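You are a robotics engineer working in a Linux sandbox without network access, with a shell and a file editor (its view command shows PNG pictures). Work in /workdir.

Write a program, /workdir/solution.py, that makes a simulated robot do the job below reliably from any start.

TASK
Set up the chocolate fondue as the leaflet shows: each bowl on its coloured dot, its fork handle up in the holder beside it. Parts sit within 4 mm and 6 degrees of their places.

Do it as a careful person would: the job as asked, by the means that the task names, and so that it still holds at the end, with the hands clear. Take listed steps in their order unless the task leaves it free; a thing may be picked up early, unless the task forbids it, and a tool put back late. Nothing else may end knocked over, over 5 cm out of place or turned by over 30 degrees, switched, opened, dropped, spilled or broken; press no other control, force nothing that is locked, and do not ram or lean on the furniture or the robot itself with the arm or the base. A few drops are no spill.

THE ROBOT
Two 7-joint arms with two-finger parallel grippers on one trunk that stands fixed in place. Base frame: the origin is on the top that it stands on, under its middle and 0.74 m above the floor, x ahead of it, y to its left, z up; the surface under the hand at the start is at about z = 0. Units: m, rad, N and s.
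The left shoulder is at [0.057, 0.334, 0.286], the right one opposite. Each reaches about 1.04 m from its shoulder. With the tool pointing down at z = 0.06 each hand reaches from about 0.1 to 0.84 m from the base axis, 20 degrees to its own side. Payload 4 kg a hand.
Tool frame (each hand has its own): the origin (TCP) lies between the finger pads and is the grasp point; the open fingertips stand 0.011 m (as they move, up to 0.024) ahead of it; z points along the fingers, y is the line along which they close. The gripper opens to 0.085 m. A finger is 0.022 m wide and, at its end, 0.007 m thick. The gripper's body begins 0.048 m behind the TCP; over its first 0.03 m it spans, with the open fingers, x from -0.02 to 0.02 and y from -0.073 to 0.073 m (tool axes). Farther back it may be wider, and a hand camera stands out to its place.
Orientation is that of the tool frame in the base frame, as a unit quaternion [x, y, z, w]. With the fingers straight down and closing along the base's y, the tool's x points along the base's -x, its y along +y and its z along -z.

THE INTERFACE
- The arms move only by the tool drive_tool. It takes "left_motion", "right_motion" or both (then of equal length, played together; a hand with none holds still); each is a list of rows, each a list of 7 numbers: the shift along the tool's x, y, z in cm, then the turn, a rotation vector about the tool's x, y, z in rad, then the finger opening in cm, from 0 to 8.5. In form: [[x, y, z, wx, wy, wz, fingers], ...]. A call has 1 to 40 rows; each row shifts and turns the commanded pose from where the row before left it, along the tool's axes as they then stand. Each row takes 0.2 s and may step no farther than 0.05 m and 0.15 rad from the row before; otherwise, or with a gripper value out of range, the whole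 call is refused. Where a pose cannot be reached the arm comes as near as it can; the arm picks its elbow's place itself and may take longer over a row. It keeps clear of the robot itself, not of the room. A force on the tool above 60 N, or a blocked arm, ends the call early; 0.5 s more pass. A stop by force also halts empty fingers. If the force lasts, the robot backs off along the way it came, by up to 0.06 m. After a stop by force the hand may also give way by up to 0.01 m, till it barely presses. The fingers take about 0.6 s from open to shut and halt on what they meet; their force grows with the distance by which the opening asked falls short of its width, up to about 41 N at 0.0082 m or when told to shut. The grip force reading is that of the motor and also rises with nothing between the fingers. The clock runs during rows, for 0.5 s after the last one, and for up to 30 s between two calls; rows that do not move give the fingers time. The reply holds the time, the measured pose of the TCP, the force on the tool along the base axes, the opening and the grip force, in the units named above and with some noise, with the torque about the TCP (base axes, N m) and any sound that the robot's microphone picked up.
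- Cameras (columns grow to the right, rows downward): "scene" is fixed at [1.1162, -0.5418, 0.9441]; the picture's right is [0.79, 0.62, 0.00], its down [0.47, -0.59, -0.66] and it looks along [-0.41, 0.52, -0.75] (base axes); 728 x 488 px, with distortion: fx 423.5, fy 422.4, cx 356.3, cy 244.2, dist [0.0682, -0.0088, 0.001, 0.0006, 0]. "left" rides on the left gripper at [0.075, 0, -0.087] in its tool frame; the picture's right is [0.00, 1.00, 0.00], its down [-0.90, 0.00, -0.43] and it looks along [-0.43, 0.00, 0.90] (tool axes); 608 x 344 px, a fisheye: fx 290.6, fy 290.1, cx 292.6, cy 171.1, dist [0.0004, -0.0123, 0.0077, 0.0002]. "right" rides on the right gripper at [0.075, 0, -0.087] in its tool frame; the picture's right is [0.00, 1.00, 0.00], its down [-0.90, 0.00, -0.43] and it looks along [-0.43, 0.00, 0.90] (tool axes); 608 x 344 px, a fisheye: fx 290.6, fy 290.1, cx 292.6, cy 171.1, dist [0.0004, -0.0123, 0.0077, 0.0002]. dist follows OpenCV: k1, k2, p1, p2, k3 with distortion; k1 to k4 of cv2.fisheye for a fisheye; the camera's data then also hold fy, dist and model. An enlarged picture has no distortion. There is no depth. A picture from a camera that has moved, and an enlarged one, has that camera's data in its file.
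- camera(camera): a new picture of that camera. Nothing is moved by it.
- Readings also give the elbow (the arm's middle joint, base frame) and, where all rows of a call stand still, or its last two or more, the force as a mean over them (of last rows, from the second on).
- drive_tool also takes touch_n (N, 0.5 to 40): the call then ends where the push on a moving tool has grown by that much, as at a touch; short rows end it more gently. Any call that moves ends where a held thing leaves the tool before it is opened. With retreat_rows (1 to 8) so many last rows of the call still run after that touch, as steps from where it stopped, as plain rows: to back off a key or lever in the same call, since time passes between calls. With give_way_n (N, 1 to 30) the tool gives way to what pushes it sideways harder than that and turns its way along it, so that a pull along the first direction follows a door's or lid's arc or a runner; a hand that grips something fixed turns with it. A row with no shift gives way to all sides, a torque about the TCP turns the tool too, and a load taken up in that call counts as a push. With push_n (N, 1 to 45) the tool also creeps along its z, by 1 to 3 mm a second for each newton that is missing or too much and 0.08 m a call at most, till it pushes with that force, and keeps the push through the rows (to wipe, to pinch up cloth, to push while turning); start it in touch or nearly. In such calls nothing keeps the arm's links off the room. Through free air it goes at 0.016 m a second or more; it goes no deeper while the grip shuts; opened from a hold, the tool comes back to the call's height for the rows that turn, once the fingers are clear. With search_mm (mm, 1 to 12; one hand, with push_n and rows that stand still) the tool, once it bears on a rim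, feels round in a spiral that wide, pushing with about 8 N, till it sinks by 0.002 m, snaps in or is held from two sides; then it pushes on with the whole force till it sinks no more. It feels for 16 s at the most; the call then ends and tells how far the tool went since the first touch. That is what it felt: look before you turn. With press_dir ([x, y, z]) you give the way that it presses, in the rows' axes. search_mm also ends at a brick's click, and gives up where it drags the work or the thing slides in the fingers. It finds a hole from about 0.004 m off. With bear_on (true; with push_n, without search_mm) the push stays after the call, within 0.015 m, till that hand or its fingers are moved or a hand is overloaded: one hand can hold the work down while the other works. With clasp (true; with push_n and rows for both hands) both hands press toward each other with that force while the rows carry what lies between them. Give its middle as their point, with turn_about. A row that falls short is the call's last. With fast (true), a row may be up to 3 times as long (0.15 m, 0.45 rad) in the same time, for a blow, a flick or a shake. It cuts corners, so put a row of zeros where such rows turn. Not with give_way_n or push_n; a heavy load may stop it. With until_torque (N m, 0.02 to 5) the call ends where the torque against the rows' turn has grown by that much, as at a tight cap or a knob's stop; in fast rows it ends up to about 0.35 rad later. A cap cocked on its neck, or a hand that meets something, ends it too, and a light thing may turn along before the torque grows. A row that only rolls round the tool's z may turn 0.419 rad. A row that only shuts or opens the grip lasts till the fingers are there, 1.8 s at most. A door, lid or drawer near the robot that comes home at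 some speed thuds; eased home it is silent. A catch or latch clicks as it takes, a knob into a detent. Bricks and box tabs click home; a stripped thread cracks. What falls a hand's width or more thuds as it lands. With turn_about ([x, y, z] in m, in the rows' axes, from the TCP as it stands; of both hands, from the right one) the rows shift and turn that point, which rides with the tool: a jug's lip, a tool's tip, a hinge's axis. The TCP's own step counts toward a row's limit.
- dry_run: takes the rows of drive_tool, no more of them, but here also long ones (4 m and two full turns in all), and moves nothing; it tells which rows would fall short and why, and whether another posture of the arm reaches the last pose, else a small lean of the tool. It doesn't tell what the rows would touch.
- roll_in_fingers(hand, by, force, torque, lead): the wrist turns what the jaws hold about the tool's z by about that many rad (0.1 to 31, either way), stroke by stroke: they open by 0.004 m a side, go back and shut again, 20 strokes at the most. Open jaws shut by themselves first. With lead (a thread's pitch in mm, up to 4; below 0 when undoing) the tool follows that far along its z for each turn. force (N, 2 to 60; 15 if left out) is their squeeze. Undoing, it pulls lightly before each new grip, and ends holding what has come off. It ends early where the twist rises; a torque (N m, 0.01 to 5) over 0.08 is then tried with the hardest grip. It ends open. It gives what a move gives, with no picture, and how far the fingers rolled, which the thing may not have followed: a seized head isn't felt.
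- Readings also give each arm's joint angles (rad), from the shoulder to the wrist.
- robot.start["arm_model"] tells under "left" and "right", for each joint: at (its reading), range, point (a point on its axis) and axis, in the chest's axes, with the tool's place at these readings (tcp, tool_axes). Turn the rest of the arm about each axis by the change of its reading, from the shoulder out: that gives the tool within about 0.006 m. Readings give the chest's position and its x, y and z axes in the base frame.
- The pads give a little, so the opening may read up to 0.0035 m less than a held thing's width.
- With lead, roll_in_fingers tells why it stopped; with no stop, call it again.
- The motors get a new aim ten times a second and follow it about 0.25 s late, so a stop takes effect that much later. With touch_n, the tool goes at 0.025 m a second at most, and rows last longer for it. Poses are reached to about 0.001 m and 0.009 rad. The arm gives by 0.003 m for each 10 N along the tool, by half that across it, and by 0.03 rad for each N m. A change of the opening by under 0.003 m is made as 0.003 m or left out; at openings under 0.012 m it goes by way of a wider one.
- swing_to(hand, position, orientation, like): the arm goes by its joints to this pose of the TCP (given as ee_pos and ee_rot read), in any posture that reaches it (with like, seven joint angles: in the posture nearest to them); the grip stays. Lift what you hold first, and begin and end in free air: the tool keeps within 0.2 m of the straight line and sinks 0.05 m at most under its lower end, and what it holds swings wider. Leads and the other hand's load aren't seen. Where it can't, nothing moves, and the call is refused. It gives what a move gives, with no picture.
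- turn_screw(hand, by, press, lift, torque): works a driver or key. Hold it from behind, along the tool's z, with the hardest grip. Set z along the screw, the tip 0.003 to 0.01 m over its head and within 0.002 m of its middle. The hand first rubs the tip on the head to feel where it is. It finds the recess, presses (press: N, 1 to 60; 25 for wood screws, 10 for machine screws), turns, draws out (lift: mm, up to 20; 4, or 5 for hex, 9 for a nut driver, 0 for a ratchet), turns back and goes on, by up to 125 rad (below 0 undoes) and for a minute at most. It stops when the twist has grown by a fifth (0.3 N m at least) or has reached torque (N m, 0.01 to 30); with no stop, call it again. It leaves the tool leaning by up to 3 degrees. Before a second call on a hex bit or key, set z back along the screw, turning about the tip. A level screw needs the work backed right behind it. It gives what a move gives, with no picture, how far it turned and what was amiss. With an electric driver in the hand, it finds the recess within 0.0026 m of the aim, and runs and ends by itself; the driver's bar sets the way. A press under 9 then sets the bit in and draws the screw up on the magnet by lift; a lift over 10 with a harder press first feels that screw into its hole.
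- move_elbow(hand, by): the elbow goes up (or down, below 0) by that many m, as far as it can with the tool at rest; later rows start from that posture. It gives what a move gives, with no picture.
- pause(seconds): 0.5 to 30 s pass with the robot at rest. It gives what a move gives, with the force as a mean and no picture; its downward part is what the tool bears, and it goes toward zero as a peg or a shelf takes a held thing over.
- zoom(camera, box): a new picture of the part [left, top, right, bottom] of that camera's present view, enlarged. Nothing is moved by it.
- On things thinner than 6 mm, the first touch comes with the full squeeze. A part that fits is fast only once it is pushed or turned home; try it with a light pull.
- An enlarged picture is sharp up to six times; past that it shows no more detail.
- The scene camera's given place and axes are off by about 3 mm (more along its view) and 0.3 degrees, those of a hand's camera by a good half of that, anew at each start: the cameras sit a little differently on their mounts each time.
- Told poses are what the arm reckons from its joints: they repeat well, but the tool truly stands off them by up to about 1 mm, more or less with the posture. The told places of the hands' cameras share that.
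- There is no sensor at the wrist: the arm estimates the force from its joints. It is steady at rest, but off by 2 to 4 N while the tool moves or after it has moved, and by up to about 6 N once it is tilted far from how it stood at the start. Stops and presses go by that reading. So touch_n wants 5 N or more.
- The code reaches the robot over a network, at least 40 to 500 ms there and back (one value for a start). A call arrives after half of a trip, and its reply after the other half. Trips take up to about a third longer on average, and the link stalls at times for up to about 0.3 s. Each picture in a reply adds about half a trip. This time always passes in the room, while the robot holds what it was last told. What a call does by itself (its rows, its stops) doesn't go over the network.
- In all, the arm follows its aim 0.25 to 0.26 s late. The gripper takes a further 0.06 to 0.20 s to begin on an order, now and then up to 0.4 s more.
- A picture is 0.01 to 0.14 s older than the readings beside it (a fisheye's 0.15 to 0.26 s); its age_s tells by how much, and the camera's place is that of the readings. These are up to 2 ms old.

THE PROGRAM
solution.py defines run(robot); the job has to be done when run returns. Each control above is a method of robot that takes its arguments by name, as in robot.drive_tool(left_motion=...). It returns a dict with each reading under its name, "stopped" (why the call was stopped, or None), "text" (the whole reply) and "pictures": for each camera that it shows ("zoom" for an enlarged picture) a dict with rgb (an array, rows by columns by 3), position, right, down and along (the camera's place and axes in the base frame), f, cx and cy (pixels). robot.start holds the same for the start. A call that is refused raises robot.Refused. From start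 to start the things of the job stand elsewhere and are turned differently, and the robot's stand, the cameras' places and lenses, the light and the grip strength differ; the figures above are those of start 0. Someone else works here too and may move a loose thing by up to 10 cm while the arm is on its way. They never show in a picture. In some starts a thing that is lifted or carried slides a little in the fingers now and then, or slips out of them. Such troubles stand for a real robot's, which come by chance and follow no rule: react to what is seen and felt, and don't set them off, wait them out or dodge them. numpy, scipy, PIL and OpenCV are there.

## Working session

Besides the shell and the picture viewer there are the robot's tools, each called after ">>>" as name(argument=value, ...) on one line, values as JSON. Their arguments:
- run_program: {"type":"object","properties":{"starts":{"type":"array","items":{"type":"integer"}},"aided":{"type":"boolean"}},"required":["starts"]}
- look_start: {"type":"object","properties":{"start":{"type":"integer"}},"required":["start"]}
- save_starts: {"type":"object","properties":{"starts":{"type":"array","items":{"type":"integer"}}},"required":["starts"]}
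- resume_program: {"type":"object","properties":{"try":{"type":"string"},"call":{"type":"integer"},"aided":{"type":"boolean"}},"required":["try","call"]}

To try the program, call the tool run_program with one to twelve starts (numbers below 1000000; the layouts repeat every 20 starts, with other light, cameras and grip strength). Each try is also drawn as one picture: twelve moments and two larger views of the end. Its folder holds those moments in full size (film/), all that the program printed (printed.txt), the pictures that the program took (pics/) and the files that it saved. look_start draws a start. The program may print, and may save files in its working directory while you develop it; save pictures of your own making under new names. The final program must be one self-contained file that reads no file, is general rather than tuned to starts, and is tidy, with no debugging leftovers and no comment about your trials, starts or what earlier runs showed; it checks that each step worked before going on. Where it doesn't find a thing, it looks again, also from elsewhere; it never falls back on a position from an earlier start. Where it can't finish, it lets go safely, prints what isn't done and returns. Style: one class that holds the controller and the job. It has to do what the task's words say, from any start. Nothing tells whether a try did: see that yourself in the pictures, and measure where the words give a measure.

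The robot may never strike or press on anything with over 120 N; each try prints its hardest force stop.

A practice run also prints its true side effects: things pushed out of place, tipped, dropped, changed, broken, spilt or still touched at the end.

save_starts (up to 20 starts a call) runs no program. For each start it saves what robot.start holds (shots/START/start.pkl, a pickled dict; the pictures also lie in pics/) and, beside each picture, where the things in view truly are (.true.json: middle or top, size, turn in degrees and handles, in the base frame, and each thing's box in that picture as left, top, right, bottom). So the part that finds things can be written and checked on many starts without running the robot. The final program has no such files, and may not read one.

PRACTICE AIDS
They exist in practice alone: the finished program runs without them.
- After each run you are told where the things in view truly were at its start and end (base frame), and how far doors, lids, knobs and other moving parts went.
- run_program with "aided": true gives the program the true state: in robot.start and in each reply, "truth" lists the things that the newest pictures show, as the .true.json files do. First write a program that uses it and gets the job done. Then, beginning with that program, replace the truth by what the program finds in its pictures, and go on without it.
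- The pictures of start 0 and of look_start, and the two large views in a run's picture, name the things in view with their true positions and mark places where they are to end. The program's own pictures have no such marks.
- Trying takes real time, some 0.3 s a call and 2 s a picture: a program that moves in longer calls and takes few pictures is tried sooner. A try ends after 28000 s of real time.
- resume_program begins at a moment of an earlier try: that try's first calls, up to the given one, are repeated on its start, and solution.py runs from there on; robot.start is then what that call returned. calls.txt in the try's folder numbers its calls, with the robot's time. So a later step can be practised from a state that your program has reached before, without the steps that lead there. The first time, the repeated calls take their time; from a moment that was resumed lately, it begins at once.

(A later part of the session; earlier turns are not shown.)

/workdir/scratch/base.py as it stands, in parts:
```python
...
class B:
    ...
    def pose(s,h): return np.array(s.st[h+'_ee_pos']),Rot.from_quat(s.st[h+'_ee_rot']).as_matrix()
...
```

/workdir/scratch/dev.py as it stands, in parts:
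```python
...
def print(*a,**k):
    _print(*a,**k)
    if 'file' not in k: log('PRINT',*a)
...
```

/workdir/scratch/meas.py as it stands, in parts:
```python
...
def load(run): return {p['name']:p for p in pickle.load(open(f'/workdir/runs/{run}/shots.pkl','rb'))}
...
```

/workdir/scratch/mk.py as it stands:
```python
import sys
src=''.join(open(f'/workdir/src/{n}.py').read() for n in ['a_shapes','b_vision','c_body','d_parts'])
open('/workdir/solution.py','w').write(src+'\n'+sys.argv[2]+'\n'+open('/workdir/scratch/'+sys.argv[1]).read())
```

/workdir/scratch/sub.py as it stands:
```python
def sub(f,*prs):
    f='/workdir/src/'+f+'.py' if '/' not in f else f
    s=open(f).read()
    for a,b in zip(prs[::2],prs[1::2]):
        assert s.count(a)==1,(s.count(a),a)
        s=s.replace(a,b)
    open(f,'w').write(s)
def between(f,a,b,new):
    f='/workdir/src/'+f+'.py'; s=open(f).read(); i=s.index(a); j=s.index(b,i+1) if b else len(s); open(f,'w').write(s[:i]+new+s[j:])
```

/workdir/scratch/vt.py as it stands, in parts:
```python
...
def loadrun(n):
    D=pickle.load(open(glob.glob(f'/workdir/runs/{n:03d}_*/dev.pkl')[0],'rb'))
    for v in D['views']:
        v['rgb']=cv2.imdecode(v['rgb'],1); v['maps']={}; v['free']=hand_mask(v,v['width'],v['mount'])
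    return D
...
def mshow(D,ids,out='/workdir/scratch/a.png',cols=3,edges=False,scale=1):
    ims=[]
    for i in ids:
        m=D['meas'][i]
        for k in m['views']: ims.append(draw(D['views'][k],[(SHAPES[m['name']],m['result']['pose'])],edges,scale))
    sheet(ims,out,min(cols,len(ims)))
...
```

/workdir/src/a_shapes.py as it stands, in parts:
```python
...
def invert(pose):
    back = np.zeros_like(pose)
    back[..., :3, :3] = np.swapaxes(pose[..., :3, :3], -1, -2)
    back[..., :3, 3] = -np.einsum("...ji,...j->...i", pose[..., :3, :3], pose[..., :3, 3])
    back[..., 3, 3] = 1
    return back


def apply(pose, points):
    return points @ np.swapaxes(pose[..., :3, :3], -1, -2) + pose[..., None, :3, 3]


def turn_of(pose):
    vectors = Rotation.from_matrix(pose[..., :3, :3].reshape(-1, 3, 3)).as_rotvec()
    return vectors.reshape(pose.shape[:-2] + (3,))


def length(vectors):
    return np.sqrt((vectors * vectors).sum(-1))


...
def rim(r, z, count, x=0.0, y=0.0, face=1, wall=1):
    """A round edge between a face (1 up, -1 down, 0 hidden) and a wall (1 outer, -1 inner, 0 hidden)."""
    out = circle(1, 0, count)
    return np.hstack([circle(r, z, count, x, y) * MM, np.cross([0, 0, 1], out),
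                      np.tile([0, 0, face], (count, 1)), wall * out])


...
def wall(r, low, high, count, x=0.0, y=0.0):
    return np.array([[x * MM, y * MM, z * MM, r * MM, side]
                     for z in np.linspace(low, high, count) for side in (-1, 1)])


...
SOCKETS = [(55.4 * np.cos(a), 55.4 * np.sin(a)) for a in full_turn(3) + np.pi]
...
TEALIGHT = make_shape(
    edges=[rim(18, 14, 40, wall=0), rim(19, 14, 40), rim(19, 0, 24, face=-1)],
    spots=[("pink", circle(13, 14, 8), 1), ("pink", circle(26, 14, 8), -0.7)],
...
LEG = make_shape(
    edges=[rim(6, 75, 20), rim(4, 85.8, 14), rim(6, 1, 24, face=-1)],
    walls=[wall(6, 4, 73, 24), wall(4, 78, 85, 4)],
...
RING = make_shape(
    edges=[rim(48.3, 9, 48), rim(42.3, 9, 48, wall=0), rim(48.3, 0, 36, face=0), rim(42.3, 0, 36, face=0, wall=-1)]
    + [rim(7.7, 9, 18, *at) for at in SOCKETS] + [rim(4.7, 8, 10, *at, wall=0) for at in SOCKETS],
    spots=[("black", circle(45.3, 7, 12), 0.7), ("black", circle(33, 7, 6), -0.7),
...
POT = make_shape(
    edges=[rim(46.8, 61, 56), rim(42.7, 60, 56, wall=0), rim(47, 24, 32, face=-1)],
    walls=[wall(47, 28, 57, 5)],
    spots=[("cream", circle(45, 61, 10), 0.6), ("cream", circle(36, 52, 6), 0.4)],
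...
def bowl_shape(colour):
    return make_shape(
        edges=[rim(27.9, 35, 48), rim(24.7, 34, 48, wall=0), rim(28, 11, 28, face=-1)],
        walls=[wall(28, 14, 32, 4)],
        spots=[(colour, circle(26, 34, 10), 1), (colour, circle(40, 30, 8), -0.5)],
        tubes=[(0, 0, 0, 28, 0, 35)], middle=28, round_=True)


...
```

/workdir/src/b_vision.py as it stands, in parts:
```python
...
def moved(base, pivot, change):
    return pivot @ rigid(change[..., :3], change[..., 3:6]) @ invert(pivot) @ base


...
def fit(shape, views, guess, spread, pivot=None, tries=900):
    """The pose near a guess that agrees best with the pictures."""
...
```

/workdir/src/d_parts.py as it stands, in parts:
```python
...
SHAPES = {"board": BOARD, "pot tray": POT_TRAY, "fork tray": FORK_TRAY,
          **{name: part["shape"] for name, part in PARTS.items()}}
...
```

>>> resume_program(try="008_start0", call=319, aided=true)

```text
start 0: the program ran to its end; ended at 662 s after 15 calls; force stops 0; side effects: none; picture: runs/010_start0/film.png
truly, at the start (base frame, m): fondue board middle [0.55, -0.007, 0.032], turned 94.0 degrees; black leg middle [0.75, -0.308, 0.049], turned 92.0 degrees; black leg middle [0.749, -0.261, 0.049], turned 92.0 degrees; black leg middle [0.747, -0.214, 0.049], turned 92.0 degrees; pink tealight middle [0.614, -0.4, 0.013], turned 92.0 degrees; pot ring middle [0.635, -0.272, 0.01], turned 92.0 degrees; fondue pot middle [0.721, -0.397, 0.036], turned 92.0 degrees; red dip bowl middle [0.742, 0.414, 0.023], turned 81.0 degrees; red fondue fork middle [0.65, 0.285, 0.023], turned 82.0 degrees; green dip bowl middle [0.689, 0.358, 0.023], turned 81.0 degrees; green fondue fork middle [0.641, 0.225, 0.023], turned 82.0 degrees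; yellow dip bowl middle [0.65, 0.429, 0.023], turned 81.0 degrees; yellow fondue fork middle [0.655, 0.314, 0.023], turned 82.0 degrees; blue dip bowl middle [0.597, 0.372, 0.023], turned 81.0 degrees; blue fondue fork middle [0.645, 0.255, 0.023], turned 82.0 degrees; fondue set leaflet middle [0.297, -0.069, 0.133], turned 93.0 degrees
truly, at the end (base frame, m): fondue board middle [0.55, -0.007, 0.032], turned 94.0 degrees; black leg middle [0.495, -0.012, 0.062], turned 97.0 degrees; black leg middle [0.581, -0.053, 0.062], turned 111.0 degrees; black leg middle [0.575, 0.043, 0.062], turned 96.0 degrees; pink tealight middle [0.551, -0.007, 0.026], turned 82.0 degrees; pot ring middle [0.543, -0.008, 0.098], turned 94.0 degrees; fondue pot middle [0.55, -0.009, 0.105], turned 128.0 degrees; red dip bowl middle [0.598, -0.115, 0.036], turned 40.0 degrees; red fondue fork middle [0.63, -0.075, 0.104], turned -25.0 degrees; green dip bowl middle [0.52, -0.123, 0.038], turned -79.0 degrees; green fondue fork middle [0.639, 0.227, 0.023], turned 81.0 degrees; yellow dip bowl middle [0.502, 0.101, 0.036], turned 74.0 degrees; yellow fondue fork middle [0.654, 0.316, 0.023], turned 82.0 degrees; blue dip bowl middle [0.582, 0.106, 0.038], turned 132.0 degrees; blue fondue fork middle [0.644, 0.256, 0.023], turned 82.0 degrees; fondue set leaflet middle [0.297, -0.069, 0.133], turned 93.0 degrees
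held fondue board [0.55, -0.007, 0.032] 0
held red fondue fork [0.631, -0.072, 0.104] 0
ahead [-0.18121978 -0.98344262 -0.        ] tool z [-0.18121655 -0.98342507 -0.00597417]
drive [635.  -53.4 180.8] [0.5, 0.8, 4.6] 0.0115 
drive [634.3 -57.1 180.3] [0.7, 3.8, 5.9] 0.0115 
drive [634.3 -58.3 177.7] [-0.2, 3.6, 10.4] 0.0115 
leaned fondue board [0.55, -0.007, 0.032] 0
leaned red fondue fork [0.63, -0.075, 0.104] 2
drive [634.1 -58.4 177.6] [1.1, 1.1, 5.2] 0.0299 
open fondue board [0.55, -0.007, 0.032] 0
open red fondue fork [0.63, -0.075, 0.104] 2
open+1 fondue board [0.55, -0.007, 0.032] 0
open+1 red fondue fork [0.63, -0.075, 0.104] 2
drive [643.4  -9.3 174.7] [0.1, 2.8, 4.6] 0.0299 
back fondue board [0.55, -0.007, 0.032] 0
back red fondue fork [0.63, -0.075, 0.104] 2
later fondue board [0.55, -0.007, 0.032] 0
later red fondue fork [0.63, -0.075, 0.104] 2
later fondue board [0.55, -0.007, 0.032] 0
later red fondue fork [0.63, -0.075, 0.104] 2
```

```bash
cd /workdir
cat scratch/t5.py; python3 - <<'EOF'
import sys; sys.path.insert(0,'scratch')
from sub import *
sub('a_shapes',
'edges=[rim(18, 14, 40, wall=0), rim(19, 14, 40), rim(19, 0, 24, face=-1)]','edges=[rim(18.1, 14.1, 40, wall=0), rim(19.2, 14.1, 40), rim(19, 0, 16, face=-1)]',
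'edges=[rim(6, 75, 20), rim(4, 85.8, 14)','edges=[rim(6, 74.8, 20), rim(4, 85.6, 14)',
'rim(48.3, 9, 48), rim(42.3, 9, 48, wall=0), rim(48.3, 0, 36, face=0), rim(42.3, 0, 36, face=0, wall=-1)','rim(48.5, 9, 48), rim(42.5, 9, 48, wall=0), rim(48.5, 0, 36, face=0), rim(42.5, 0, 36, face=0, wall=-1)',
'[rim(7.7, 9, 18, *at) for at in SOCKETS] + [rim(4.7, 8, 10, *at, wall=0)','[rim(7.85, 9, 18, *at) for at in SOCKETS] + [rim(4.85, 8, 10, *at, wall=0)',
'edges=[rim(46.8, 61, 56), rim(42.7, 60, 56, wall=0), rim(47, 24, 32, face=-1)],\n    walls=[wall(47, 28, 57, 5)]','edges=[rim(46.85, 60.4, 56), rim(42.8, 60.4, 56, wall=0), rim(46.9, 28.4, 32, face=-1)],\n    walls=[wall(46.9, 32, 57, 5)]',
'edges=[rim(27.9, 35, 48), rim(24.7, 34, 48, wall=0), rim(28, 11, 28, face=-1)],\n        walls=[wall(28, 14, 32, 4)]','edges=[rim(27.8, 34.4, 48), rim(24.8, 34.4, 48, wall=0), rim(26.9, 11.9, 28, face=-1)],\n        walls=[wall(27.6, 18, 32, 4)]')
EOF
grep -n "PUT" -A14 runs/008_start0/log.txt | grep -E "PUT| m[0-9]+ (leg|tea|ring|pot|.*bowl)" | cut -c1-170 | head -50
```

```text
exec(open('/workdir/scratch/vt.py').read())
D=loadrun(8); V=D['views']; M=D['meas']
def collect(word,z0,extra=lambda m:True):
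    out=[]
    for m in M[56:330]:
        r=m['result']
        if word in m['name'] and r['edge']>.6 and r['paint']>.5 and m['pivot'] is None and r['pose'][2,2]>.99 and extra(m):
            z=min(z0,key=lambda z:abs(z-r['pose'][2,3]))
            if abs(z-r['pose'][2,3])>.004: continue
            for k in m['views']:
                if V[k].get('model')=='fisheye': continue
                g=rigid([*r['pose'][:2,3],z],[0,0,turn_of(r['pose'])[2]])
                f=fit(SHAPES[m['name']],[V[k]],g,[.001,.001,.0002,0,0,0],tries=60); out.append((V[k],f['pose']))
    return out
def rep(n,pairs,R,Z,top=7,**k):
    print(n,len(pairs),[(a,b,float(c)) for a,b,c in dims(pairs,lambda a,b:rim(a,b,60,**k),R,Z,top,.6)])
B=collect('bowl',[.005]); rep('bowl top',B,np.arange(23,29,.15),np.arange(32,37,.3),wall=0); rep('bowl low',B,np.arange(20,29,.3),np.arange(0,16,.7),3,face=-1); rep('bowl in',B,np.arange(17,26,.3),np.arange(1,14,.7),3,face=0,wall=-1)
print('wall',dims(B,lambda a,b:wall(a,14,30,6),np.arange(26,29,.1),[0],2))
B=collect('tealight',[.005,.018]); rep('tea top',B,np.arange(16.5,20,.1),np.arange(12,17,.3),wall=0); rep('tea low',B,np.arange(17,20,.2),np.arange(-1,4,.4),2,face=-1)
B=collect('pot',[.005,.074]); rep('pot top',B,np.arange(41,48,.15),np.arange(58,63,.3),wall=0); rep('pot low',B,np.arange(43,48,.3),np.arange(20,34,.7),3,face=-1);  rep('pot in',B,np.arange(30,44,.4),np.arange(2,36,1),4,face=0,wall=-1)
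B=collect('ring',[.005,.093]); rep('ring',B,np.arange(41,50,.15),np.arange(-1,11,.4),wall=0)
print('eye',dims(B,lambda a,b:np.vstack([rim(a,b,20,*at,wall=0) for at in SOCKETS]),np.arange(3.5,9,.15),np.arange(6,11,.4),4))
B=collect('leg',[.005,.018]); rep('leg',B,np.arange(2,7,.1),np.arange(72,89,.4),wall=0); print('wall',dims(B,lambda a,b:wall(a,30,70,10),np.arange(5.5,6.5,.05),[0],2),dims(B,lambda a,b:wall(a,77,84,5),np.arange(3.5,4.5,.05),[0],2))
108:  85.9 #37 PUT right tealight
110-  91.4 #39   m58 tealight [13] e0.67 p1.00 s0.76 d [-0.0, 0.0, 0.8] [0.2, 0.3, 0.0] err[-0.7, 1.3, 0.4] tilt 0
139: 118.9 #56 PUT right leg 1
141- 123.4 #58   m66 leg 1 [16] e0.80 p0.90 s0.67 d [0.2, -0.7, 0.1] [-0.5, -0.1, -0.0] err[-0.3, 1.5, -0.9] tilt 0
172: 155.1 #77 PUT right leg 2
174- 158.5 #79   m75 leg 2 [20] e0.46 p0.73 s0.67 d [-0.3, -0.6, -1.0] [0.1, 0.9, 0.0] err[-0.4, 1.4, 17.8] tilt 1
175- 158.5 #79   m76 leg 2 [20] e0.55 p0.71 s0.63 d [3.3, -4.6, -3.6] [1.4, 1.6, -0.0] err[3.8, -3.7, 15.2] tilt 1
178- 160.7 #81   m78 leg 2 [21] e0.48 p0.77 s0.62 d [-0.6, 0.6, 0.0] [0.1, 0.2, 0.0] err[3.0, -2.7, 15.1] tilt 2
179- 160.7 #81   m79 leg 2 [21] e0.48 p0.88 s0.65 d [-1.1, 1.1, -2.2] [0.2, 0.4, 0.0] err[2.6, -2.3, 12.9] tilt 2
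213: 197.5 #104 PUT right leg 3
215- 202.5 #106   m86 leg 3 [25] e0.86 p0.88 s0.62 d [0.1, -0.3, 0.4] [-0.3, -0.1, -0.0] err[-1.4, 1.7, -1.4] tilt 0
244: 234.8 #125 PUT right ring
246- 239.1 #127   m93 ring [29] e0.65 p0.78 s0.62 d [-0.3, -0.0, 0.5] [-0.2, 0.1, 0.5] err[0.6, 0.4, 1.5] tilt 1
247- 239.1 #127   m94 ring [29] e0.65 p0.76 s0.62 d [-0.4, -0.1, 0.4] [-0.4, 0.2, 0.5] err[0.5, 0.3, 1.4] tilt 1
273: 267.8 #144 PUT right pot
275- 272.9 #146   m99 pot [32] e0.69 p0.71 s0.64 d [-1.1, 1.2, -1.6] [0.6, 0.5, 0.1] err[-0.1, 2.0, -1.4] tilt 1
308: 306.0 #164 PUT left green bowl
310- 314.4 #166   m110 green bowl [35] e0.59 p0.98 s0.69 d [0.4, -0.9, -0.2] [-0.4, -0.1, -0.0] err[0.3, -0.5, 0.1] tilt 0
311- 314.4 #166   m111 green bowl [35] e0.67 p0.99 s0.73 d [-0.8, 2.8, -2.2] [2.5, 1.3, 0.0] err[-0.5, 2.3, -1.9] tilt 0
339: 345.5 #184 PUT left red bowl
341- 353.5 #186   m118 red bowl [38] e0.67 p0.96 s0.71 d [0.2, -0.1, 0.3] [-0.7, 0.3, -0.0] err[0.1, -0.6, -0.5] tilt 1
395: 411.9 #207 PUT left yellow bowl
397- 416.9 #209   m124 yellow bowl [42] e0.63 p0.79 s0.70 d [0.3, -0.4, 0.4] [-0.4, 0.0, 0.0] err[0.6, -0.9, -0.0] tilt 1
398- 416.9 #209   m125 yellow bowl [42] e0.69 p0.82 s0.73 d [1.6, 3.2, -1.6] [2.6, -1.0, 0.0] err[1.5, 1.8, -2.1] tilt 1
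425: 443.6 #226 PUT left blue bowl
427- 446.8 #228   m131 blue bowl [45] e0.62 p1.00 s0.70 d [-0.3, 0.7, 1.1] [0.4, 0.4, 0.0] err[0.4, -0.1, 0.1] tilt 0
428- 446.8 #228   m132 blue bowl [45] e0.67 p1.00 s0.73 d [-1.7, 3.7, -1.6] [2.3, 1.1, -0.0] err[-0.8, 2.3, -2.6] tilt 0
458: 474.8 #245 PUT left green fork
483: 498.3 #258 PUT left green fork
508: 522.5 #271 PUT left green fork
533: 546.9 #284 PUT left green fork
558: 571.3 #297 PUT left green fork
583: 595.5 #310 PUT left red fork
800: 810.2 #389 PUT left yellow fork
1020:1005.1 #470 PUT left blue fork
```

```bash
cd /workdir; sed -n '158,198p' runs/008_start0/log.txt | cut -c1-190; cat > scratch/t6.py <<'EOF'
exec(open('/workdir/scratch/vt.py').read())
D=loadrun(8); mshow(D,[66,75,78],cols=3,scale=.8)
EOF
python3 scratch/t6.py
```

```text
 140.5 #69 INSTALL leg 2
 140.5 #69 PICK leg 2
 140.5 #69    elbow right [0.53, 0.74, 0.14, 1.24, -0.38, 1.32, -0.99]
 140.5 #69  plan right leg 2 0.3s ('lean', 9.7, 'x', [0.49, -0.85, 0.17])
 144.7 #70    drive r 11  [740.0, -249.0, 145.0] err [-1.3, -1.0, -1.1] 0.006 w85.3 F [-0.8, 1.1, 0.5] 
 144.7 #71   m72 leg 2 [19] e0.73 p0.92 s0.83 d [-0.2, 0.4, -0.0] [-0.0, 0.1, 0.0] err[-0.4, 1.8, -1.4] tilt 0
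 144.7 #71   m73 leg 3 [19] e0.63 p0.83 s0.80 d [-0.0, 0.3, -0.1] [0.0, -0.0, 0.0] err[-0.4, 2.1, -2.0] tilt 0
 144.7 #71   m74 ring [19] e0.73 p1.00 s0.83 d [-0.5, 0.1, 0.4] [0.0, 0.1, -0.6] err[1.4, 0.8, -0.7] tilt 0
 146.8 #72    drive r 1  [740.0, -249.0, 145.0] err [-0.1, 0.2, 0.1] 0.001 w25.9 F [-0.6, 0.9, 0.8] 
 148.2 #73    drive r 4  [745.0, -254.0, 106.0] err [0.3, -0.9, -0.2] 0.005 w25.9 F [1.1, 2.2, 2.5] 
 150.3 #74    drive r 7 {'touch_n': 9} [746.0, -255.0, 88.0] err [-0.4, 0.8, -0.6] 0.006 w25.9 F [-0.2, 0.9, 0.9] 
 152.0 #75    drive r 5 {'touch_n': 9} [748.0, -258.0, 78.0] err [0.7, -0.0, 0.7] 0.007 w25.9 F [-1.1, 0.6, 0.9] 
 153.2 #76    drive r 1  [748.0, -258.0, 78.0] err [-0.3, 0.2, 0.0] 0.005 w11.9 F [0.1, 2.0, 1.1] 
 155.1 #77    drive r 6  [748.0, -258.0, 118.0] err [-0.1, -0.1, 0.7] 0.002 w11.9 F [-0.9, 2.2, -0.3] 
 155.1 #77 PUT right leg 2
 158.5 #78    drive r 13  [580.0, -50.0, 126.0] err [-0.2, -0.2, -0.1] 0.005 w11.9 F [-1.2, -0.2, -0.9] 
 158.5 #79   m75 leg 2 [20] e0.46 p0.73 s0.67 d [-0.3, -0.6, -1.0] [0.1, 0.9, 0.0] err[-0.4, 1.4, 17.8] tilt 1
 158.5 #79   m76 leg 2 [20] e0.55 p0.71 s0.63 d [3.3, -4.6, -3.6] [1.4, 1.6, -0.0] err[3.8, -3.7, 15.2] tilt 1
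 158.5 #79   m77 board [20] e0.74 p0.49 s0.24 d [-0.8, -0.2, 0.2] [-0.0, -0.0, 0.0] err[-0.6, 0.6, -0.7] tilt 0
 160.7 #80    drive r 4  [575.0, -44.0, 130.0] err [0.7, -0.0, 0.4] 0.008 w11.9 F [0.2, 0.5, 0.7] 
 160.7 #81   m78 leg 2 [21] e0.48 p0.77 s0.62 d [-0.6, 0.6, 0.0] [0.1, 0.2, 0.0] err[3.0, -2.7, 15.1] tilt 2
 160.7 #81   m79 leg 2 [21] e0.48 p0.88 s0.65 d [-1.1, 1.1, -2.2] [0.2, 0.4, 0.0] err[2.6, -2.3, 12.9] tilt 2
 160.7 #81   m80 board [21] e0.80 p0.49 s0.26 d [-0.1, -0.1, -0.2] [0.0, 0.0, 0.0] err[-0.7, 0.5, -0.9] tilt 0
 162.8 #82    drive r 3  [575.0, -44.0, 125.0] err [0.4, 0.5, 1.6] 0.005 w11.9 F [-0.5, 2.9, 5.0] 
 164.1 #83    drive r 3  [576.0, -45.0, 125.0] err [0.8, -0.4, 6.6] 0.008 w11.9 F [1.0, 1.5, 14.8] 
 165.6 #84    drive r 4  [578.0, -45.0, 125.0] err [2.7, 0.0, 10.0] 0.009 w11.9 F [-2.0, 0.4, 26.8] 
 168.0 #85    stopped: stopped in row 9 (right hand): the force on the tool changed by as much as was asked; the commanded pose now l
 168.0 #85    drive r 16 {'touch_n': 7} [576.0, -46.0, 112.0] err [1.7, -1.7, 21.5] 0.009 w11.5 F [-1.3, 0.5, 2.8] 
 169.2 #86    drive r 3  [575.0, -44.0, 124.0] err [0.4, 0.3, -0.1] 0.005 w11.5 F [0.8, 0.4, 0.2] 
 169.2 #87   m81 leg 2 [22] e0.77 p0.74 s0.67 d [-3.8, 5.0, -0.0] [1.4, 0.6, -0.0] err[-0.1, 1.5, -0.2] tilt 2
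 169.2 #87   m82 board [22] e0.78 p0.41 s0.25 d [0.2, 0.3, 0.4] [-0.0, 0.0, 0.0] err[-0.5, 0.7, -0.6] tilt 0
 171.3 #88    drive r 3  [578.0, -48.0, 124.0] err [-0.1, -0.4, -0.4] 0.007 w11.5 F [-1.6, 2.9, -0.1] 
 172.6 #89    drive r 3  [578.0, -47.0, 119.0] err [-0.0, 0.6, 0.0] 0.006 w11.5 F [-1.4, 1.0, 0.8] 
 173.8 #90    drive r 3  [578.0, -48.0, 115.0] err [0.3, -0.0, -0.3] 0.007 w11.5 F [1.0, 1.6, 2.7] 
 177.2 #91    stopped: stopped in row 12 (right hand): the force on the tool changed by as much as was asked; the commanded pose now 
 177.2 #91    drive r 12 {'touch_n': 9} [578.0, -48.0, 96.0] err [-0.0, -0.1, 4.9] 0.006 w11.5 F [-0.4, 1.1, 2.9] 
 178.5 #92    drive r 1  [578.0, -48.0, 96.0] err [0.0, 0.0, 0.0] 0.000 w26.3 F [0.1, 1.2, 2.5] 
 180.4 #93    drive r 6  [578.0, -47.0, 136.0] err [0.2, 0.4, 0.2] 0.002 w26.3 F [0.0, 1.9, -0.4] 
 180.4 #93 CHECK right leg 2
 181.8 #94    drive r 1  [578.0, -47.0, 136.0] err [-0.1, 0.0, -0.5] 0.000 w85.3 F [0.0, 1.4, -0.5] 
 183.4 #95    drive r 4  [562.0, -18.0, 169.0] err [0.2, -0.1, 0.7] 0.002 w85.3 F [1.0, 1.6, 0.3] 
```

View /workdir/scratch/a.png

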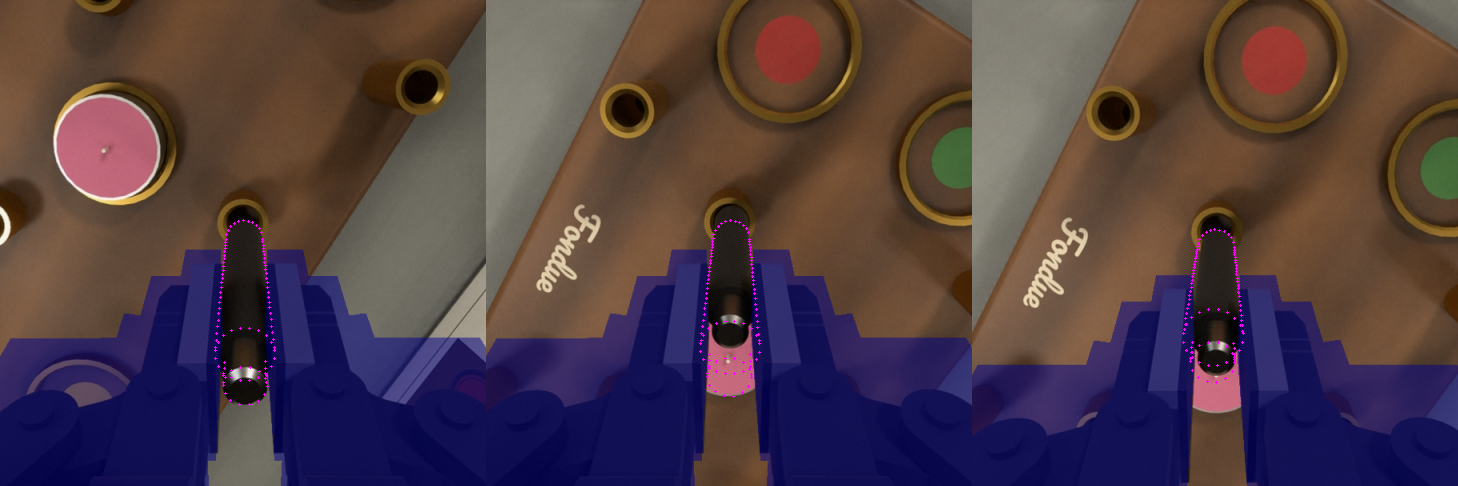

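```bash
cd /workdir
cat > scratch/t6.py <<'EOF'
exec(open('/workdir/scratch/vt.py').read())
D=loadrun(8); V=D['views']; M=D['meas']
def terr(v,name,pose):
    key={'tealight':'tealight','ring':'pot ring','pot':'fondue pot'}.get(name) or ('black leg' if 'leg' in name else name.replace(' bowl',' dip bowl').replace(' fork',' fondue fork'))
    sh=SHAPES[name]; c=apply(pose,((sh['low']+sh['high'])/2)[None])[0]
    ts=[t for t in v['truth'] if key in t['name']]
    t=min(ts,key=lambda t:length(np.array(t['centre'])-c)); return np.round((c-t['centre'])*1000,1),t['tilt'],round(np.degrees(np.arccos(pose[2,2])),1)
rng=np.random.default_rng(1)
for i in [58,66,75,86,93,99,110,118,124,131,161]:
    m=M[i]; vs=[V[k] for k in m['views']]; sh=SHAPES[m['name']]
    t=fit(sh,vs,m['guess'],m['spread'],m['pivot'])
    print(i,m['name'],'tight e%.2f p%.2f'%(t['edge'],t['paint']),terr(vs[-1],m['name'],t['pose']))
    for k in range(4):
        ch=np.array([rng.normal()*.004,0,rng.uniform(0,.022),0,rng.normal()*.12,0])*(k>0)
        g=moved(m['guess'],m['pivot'],-ch)
        sp=m['spread'].copy(); sp[[0,2,4]]=[.007,.014,.15]
        t0=time.time(); w=fit(sh,vs,g,sp,m['pivot'],4000); w2=fit(sh,vs,w['pose'],m['spread'],m['pivot'])
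        print('      wide e%.2f p%.2f'%(w['edge'],w['paint']),terr(vs[-1],m['name'],w['pose']),' then e%.2f'%w2['edge'],terr(vs[-1],m['name'],w2['pose']),'%.1fs'%(time.time()-t0))
EOF
python3 scratch/t6.py
```

```text
58 tealight tight e0.68 p1.00 (array([-0.9,  1.5, -0.2]), 0, np.float64(0.2))
      wide e0.68 p1.00 (array([-0.9,  1.4, -0.1]), 0, np.float64(0.2))  then e0.68 (array([-0.9,  1.4, -0.1]), 0, np.float64(0.1)) 0.1s
      wide e0.68 p1.00 (array([-0.9,  1.4, -0. ]), 0, np.float64(0.2))  then e0.68 (array([-0.9,  1.4, -0.1]), 0, np.float64(0.1)) 0.1s
      wide e0.67 p1.00 (array([-0.8,  1.4,  0. ]), 0, np.float64(0.2))  then e0.68 (array([-0.8,  1.4, -0. ]), 0, np.float64(0.1)) 0.1s
      wide e0.68 p1.00 (array([-0.9,  1.6, -0.2]), 0, np.float64(0.3))  then e0.68 (array([-0.9,  1.5, -0.2]), 0, np.float64(0.2)) 0.1s
66 leg 1 tight e0.80 p0.90 (array([-0.4,  1.5, -0.9]), 0, np.float64(0.5))
      wide e0.80 p0.90 (array([-0.4,  1.5, -0.9]), 0, np.float64(0.5))  then e0.80 (array([-0.4,  1.5, -0.9]), 0, np.float64(0.5)) 0.2s
      wide e0.80 p0.90 (array([-0.4,  1.6, -1.1]), 0, np.float64(0.5))  then e0.80 (array([-0.4,  1.5, -1. ]), 0, np.float64(0.5)) 0.1s
      wide e0.79 p0.90 (array([-0.3,  1.4, -0.6]), 0, np.float64(0.4))  then e0.79 (array([-0.3,  1.4, -0.7]), 0, np.float64(0.5)) 0.2s
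      wide e0.79 p0.90 (array([-0.3,  1.4, -0.6]), 0, np.float64(0.4))  then e0.79 (array([-0.3,  1.4, -0.7]), 0, np.float64(0.5)) 0.2s
75 leg 2 tight e0.45 p0.84 (array([ 0.8, -1.4, 17.7]), 1, np.float64(2.2))
      wide e0.76 p0.67 (array([-0.7,  1.4, -0.7]), 1, np.float64(0.7))  then e0.76 (array([-0.8,  1.4, -0.8]), 1, np.float64(0.7)) 0.2s
      wide e0.76 p0.67 (array([-0.7,  1.3, -0.6]), 1, np.float64(0.7))  then e0.76 (array([-0.8,  1.4, -0.8]), 1, np.float64(0.7)) 0.2s
      wide e0.60 p0.73 (array([-0.6,  1. , -2.9]), 1, np.float64(1.6))  then e0.77 (array([-0.9,  1.6, -1.3]), 1, np.float64(0.7)) 0.2s
      wide e0.76 p0.67 (array([-0.7,  1.4, -0.7]), 1, np.float64(0.7))  then e0.76 (array([-0.8,  1.4, -0.8]), 1, np.float64(0.7)) 0.2s
86 leg 3 tight e0.86 p0.87 (array([-1.4,  1.7, -1.2]), 0, np.float64(0.3))
      wide e0.86 p0.87 (array([-1.3,  1.6, -1. ]), 0, np.float64(0.2))  then e0.86 (array([-1.3,  1.6, -1. ]), 0, np.float64(0.2)) 0.2s
      wide e0.85 p0.88 (array([-1.3,  1.6, -0.8]), 0, np.float64(0.2))  then e0.86 (array([-1.3,  1.6, -0.9]), 0, np.float64(0.2)) 0.1s
      wide e0.85 p0.88 (array([-1.3,  1.6, -0.8]), 0, np.float64(0.2))  then e0.86 (array([-1.3,  1.6, -0.9]), 0, np.float64(0.2)) 0.1s
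      wide e0.85 p0.88 (array([-1.3,  1.6, -0.9]), 0, np.float64(0.2))  then e0.86 (array([-1.3,  1.6, -0.9]), 0, np.float64(0.2)) 0.1s
93 ring tight e0.64 p0.72 (array([0.6, 0.6, 1.4]), 1, np.float64(0.2))
      wide e0.65 p0.73 (array([0.6, 0.5, 1.5]), 1, np.float64(0.3))  then e0.64 (array([0.4, 0.6, 1.4]), 1, np.float64(0.2)) 0.4s
      wide e0.64 p0.79 (array([0.7, 0.4, 1.8]), 1, np.float64(0.8))  then e0.64 (array([0.6, 0.5, 1.6]), 1, np.float64(0.4)) 0.3s
      wide e0.63 p0.73 (array([0.5, 0.7, 1.5]), 1, np.float64(0.4))  then e0.64 (array([0.4, 0.6, 1.4]), 1, np.float64(0.3)) 0.3s
      wide e0.65 p0.79 (array([0.6, 0.5, 1.7]), 1, np.float64(0.6))  then e0.65 (array([0.5, 0.6, 1.5]), 1, np.float64(0.2)) 0.4s
99 pot tight e0.77 p0.71 (array([-0.2,  1.4, -1.5]), 1, np.float64(0.4))
      wide e0.76 p0.71 (array([-0.1,  1.6, -1.7]), 1, np.float64(0.4))  then e0.77 (array([-0.1,  1.4, -1.6]), 1, np.float64(0.5)) 0.2s
      wide e0.76 p0.71 (array([-0. ,  1.5, -1.7]), 1, np.float64(0.4))  then e0.77 (array([-0.1,  1.4, -1.6]), 1, np.float64(0.5)) 0.2s
      wide e0.76 p0.71 (array([-0. ,  1.5, -1.7]), 1, np.float64(0.6))  then e0.77 (array([-0.1,  1.4, -1.6]), 1, np.float64(0.5)) 0.2s
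      wide e0.76 p0.71 (array([-0. ,  1.6, -1.7]), 1, np.float64(0.4))  then e0.77 (array([-0.1,  1.4, -1.6]), 1, np.float64(0.5)) 0.2s
110 green bowl tight e0.81 p0.98 (array([ 0.4, -0.1,  0.1]), 0, np.float64(0.9))
      wide e0.79 p0.98 (array([ 0.4, -0.1,  0.1]), 0, np.float64(1.0))  then e0.79 (array([ 0.4, -0.1,  0.1]), 0, np.float64(1.0)) 0.2s
      wide e0.80 p0.98 (array([ 0.4, -0.1,  0.1]), 0, np.float64(0.9))  then e0.80 (array([ 0.4, -0.1,  0.1]), 0, np.float64(1.0)) 0.2s
      wide e0.79 p0.98 (array([ 0.4, -0.1,  0.1]), 0, np.float64(1.0))  then e0.80 (array([ 0.4, -0.1,  0.1]), 0, np.float64(1.0)) 0.2s
      wide e0.78 p0.98 (array([ 0.4, -0.2,  0.3]), 0, np.float64(0.3))  then e0.81 (array([ 0.4, -0.1,  0.1]), 0, np.float64(0.8)) 0.2s
118 red bowl tight e0.91 p0.96 (array([-0. , -0.4, -0.1]), 1, np.float64(0.1))
      wide e0.90 p0.96 (array([-0. , -0.5, -0.1]), 1, np.float64(0.2))  then e0.90 (array([-0. , -0.5, -0.1]), 1, np.float64(0.2)) 0.2s
      wide e0.91 p0.96 (array([-0. , -0.5, -0.1]), 1, np.float64(0.2))  then e0.90 (array([-0. , -0.4, -0.1]), 1, np.float64(0.2)) 0.2s
      wide e0.90 p0.96 (array([-0. , -0.4, -0.1]), 1, np.float64(0.2))  then e0.90 (array([-0. , -0.4, -0.1]), 1, np.float64(0.2)) 0.2s
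      wide e0.74 p0.95 (array([-0.4, -2.8,  2.7]), 1, np.float64(3.3))  then e0.74 (array([-0.3, -2.7,  2.8]), 1, np.float64(3.2)) 0.2s
124 yellow bowl tight e0.89 p0.80 (array([ 0.5, -0.5, -0. ]), 1, np.float64(0.5))
      wide e0.89 p0.80 (array([ 0.5, -0.5, -0. ]), 1, np.float64(0.5))  then e0.89 (array([ 0.5, -0.5, -0.1]), 1, np.float64(0.7)) 0.2s
      wide e0.89 p0.80 (array([ 0.5, -0.5, -0.1]), 1, np.float64(0.5))  then e0.89 (array([ 0.5, -0.5, -0.1]), 1, np.float64(0.7)) 0.2s
      wide e0.89 p0.80 (array([ 0.5, -0.5, -0. ]), 1, np.float64(0.5))  then e0.88 (array([ 0.5, -0.5, -0.1]), 1, np.float64(0.7)) 0.2s
      wide e0.88 p0.80 (array([ 0.5, -0.6, -0. ]), 1, np.float64(0.5))  then e0.89 (array([ 0.5, -0.5, -0.1]), 1, np.float64(0.7)) 0.2s
131 blue bowl tight e0.80 p1.00 (array([ 0.4, -0. , -0.3]), 0, np.float64(0.3))
      wide e0.79 p1.00 (array([ 0.4,  0. , -0.3]), 0, np.float64(0.5))  then e0.81 (array([ 0.4,  0. , -0.3]), 0, np.float64(0.3)) 0.2s
      wide e0.79 p1.00 (array([ 0.4,  0. , -0.3]), 0, np.float64(0.5))  then e0.80 (array([ 0.4,  0. , -0.3]), 0, np.float64(0.3)) 0.2s
      wide e0.81 p1.00 (array([ 0.5, -0. , -0.3]), 0, np.float64(0.1))  then e0.80 (array([ 0.5,  0. , -0.2]), 0, np.float64(0.3)) 0.2s
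      wide e0.79 p1.00 (array([ 0.4,  0. , -0.3]), 0, np.float64(0.5))  then e0.80 (array([ 0.4,  0. , -0.3]), 0, np.float64(0.3)) 0.2s
161 red fork tight e0.80 p0.60 (array([-0.2,  2.1,  2. ]), 1, np.float64(0.6))
      wide e0.80 p0.60 (array([-0.2,  2. ,  2. ]), 1, np.float64(0.6))  then e0.80 (array([-0.2,  2.1,  2. ]), 1, np.float64(0.6)) 0.3s
      wide e0.79 p0.60 (array([-0.3,  2.1,  2. ]), 1, np.float64(0.8))  then e0.80 (array([-0.2,  2.1,  2. ]), 1, np.float64(0.6)) 0.3s
      wide e0.79 p0.60 (array([-0.2,  1.9,  2. ]), 1, np.float64(0.8))  then e0.81 (array([-0.2,  2.1,  2. ]), 1, np.float64(0.6)) 0.3s
      wide e0.80 p0.60 (array([-0.2,  2.1,  2. ]), 1, np.float64(0.6))  then e0.80 (array([-0.2,  2.1,  2. ]), 1, np.float64(0.6)) 0.3s
```

```bash
cd /workdir; python3 - <<'EOF'
import json,glob,pickle,numpy as np
print(json.load(open('shots/0/pics/000_scene.true.json'))[:3] if isinstance(json.load(open('shots/0/pics/000_scene.true.json')),list) else str(json.load(open('shots/0/pics/000_scene.true.json')))[:900])
EOF
ls shots/0 shots/0/pics; cat > scratch/t6.py <<'EOF'
exec(open('/workdir/scratch/vt.py').read())
D=loadrun(8); P=D['meas'][58]['pose']
for k,p in P.items(): print(k,np.round(p[:3,3]*1000,1),np.round(np.degrees(turn_of(p)),1),np.round(p[:3,2],2),np.round(p[:3,0],2))
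print(np.round(invert(P['fork tray'])@P['red fork'],3))
EOF
python3 scratch/t6.py
```

```text
{'time_s': 0.0, 'things': [{'name': 'fondue board', 'centre': [0.55, -0.007, 0.032], 'size': [0.3, 0.19, 0.063], 'yaw': 94.0, 'tilt': 0, 'foot_top_z': [0.0, 0.063], 'box': [251, 213, 369, 312]}, {'name': 'black leg', 'centre': [0.75, -0.308, 0.049], 'size': [0.012, 0.012, 0.087], 'yaw': 92.0, 'tilt': 0, 'foot_top_z': [0.005, 0.092], 'box': [283, 362, 292, 380]}, {'name': 'black leg', 'centre': [0.749, -0.261, 0.049], 'size': [0.012, 0.012, 0.087], 'yaw': 92.0, 'tilt': 0, 'foot_top_z': [0.005, 0.092], 'box': [297, 346, 305, 364]}, {'name': 'black leg', 'centre': [0.747, -0.214, 0.049], 'size': [0.012, 0.012, 0.087], 'yaw': 92.0, 'tilt': 0, 'foot_top_z': [0.005, 0.092], 'box': [312, 330, 318, 349]}, {'name': 'pink tealight', 'centre': [0.614, -0.4, 0.013], 'size': [0.038, 0.038, 0.016], 'yaw': 92.0, 'tilt': 0, 'foot_top_z': [0.005, 0.021], 'box': [208, 365, 227, 385]}, {'name': 'pot ring',
shots/0:
pics
start.pkl

shots/0/pics:
000_left.json
000_left.png
000_left.true.json
000_right.json
000_right.png
000_right.true.json
000_scene.json
000_scene.png
000_scene.true.json
board [550.   -6.3   0. ] [0.  0.  4.7] [ 0. -0.  1.] [ 1.    0.08 -0.  ]
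fork tray [6.600e+02 3.341e+02 6.000e-01] [ 0.2 -0.2 -8.9] [-0. -0.  1.] [ 0.99 -0.16  0.  ]
green bowl [689.1 357.4   4.1] [-0.4 -0.2 -0. ] [-0.    0.01  1.  ] [1. 0. 0.]
red bowl [742.3 414.7   3. ] [ 0.6 -0.7 -0. ] [-0.01 -0.01  1.  ] [ 1.   -0.    0.01]
yellow bowl [649.9 428.7   4.5] [ 0.3 -0.4 -0. ] [-0.01 -0.01  1.  ] [ 1.   -0.    0.01]
blue bowl [597.1 372.3   2.9] [ 0.5 -0.1 -0. ] [-0.   -0.01  1.  ] [ 1. -0.  0.]
green fork [556.  238.3  23.6] [ 6.7 90.4 -6.6] [ 0.99 -0.15 -0.01] [-0.01  0.   -1.  ]
red fork [565.3 297.3  23.8] [ 6.7 90.4 -6.5] [ 0.99 -0.15 -0.01] [-0.01  0.   -1.  ]
yellow fork [570.  327.6  21.6] [ 6.8 89.7 -6.9] [ 0.99 -0.15  0.  ] [ 0. -0. -1.]
blue fork [560.6 267.8  23.6] [ 6.7 90.4 -6.6] [ 0.99 -0.15 -0.01] [-0.01  0.   -1.  ]
pot tray [ 674.3 -320.6    0.8] [-1.2  0.2  2.5] [0.   0.02 1.  ] [ 1.    0.04 -0.  ]
leg 1 [ 752.6 -306.     3.6] [ 0.1 -0.1 -0. ] [-0. -0.  1.] [ 1. -0.  0.]
leg 2 [ 751.2 -258.6    4.3] [ 0.2 -0.4 -0. ] [-0.01 -0.    1.  ] [ 1.   -0.    0.01]
leg 3 [ 748.6 -211.8    3.8] [-0.2 -0.1 -0. ] [-0.  0.  1.] [1. 0. 0.]
ring [ 644.3 -271.     4.5] [ 1.1 -0.8  2.5] [-0.01 -0.02  1.  ] [1.   0.04 0.01]
pot [ 721.5 -395.4    4.1] [ 0.5 -1.   0. ] [-0.02 -0.01  1.  ] [ 1.   -0.    0.02]
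[[-0.014 -0.01   1.    -0.088]
 [-0.003  1.     0.01  -0.051]
 [-1.    -0.003 -0.014  0.024]
 [ 0.     0.     0.     1.   ]]
```

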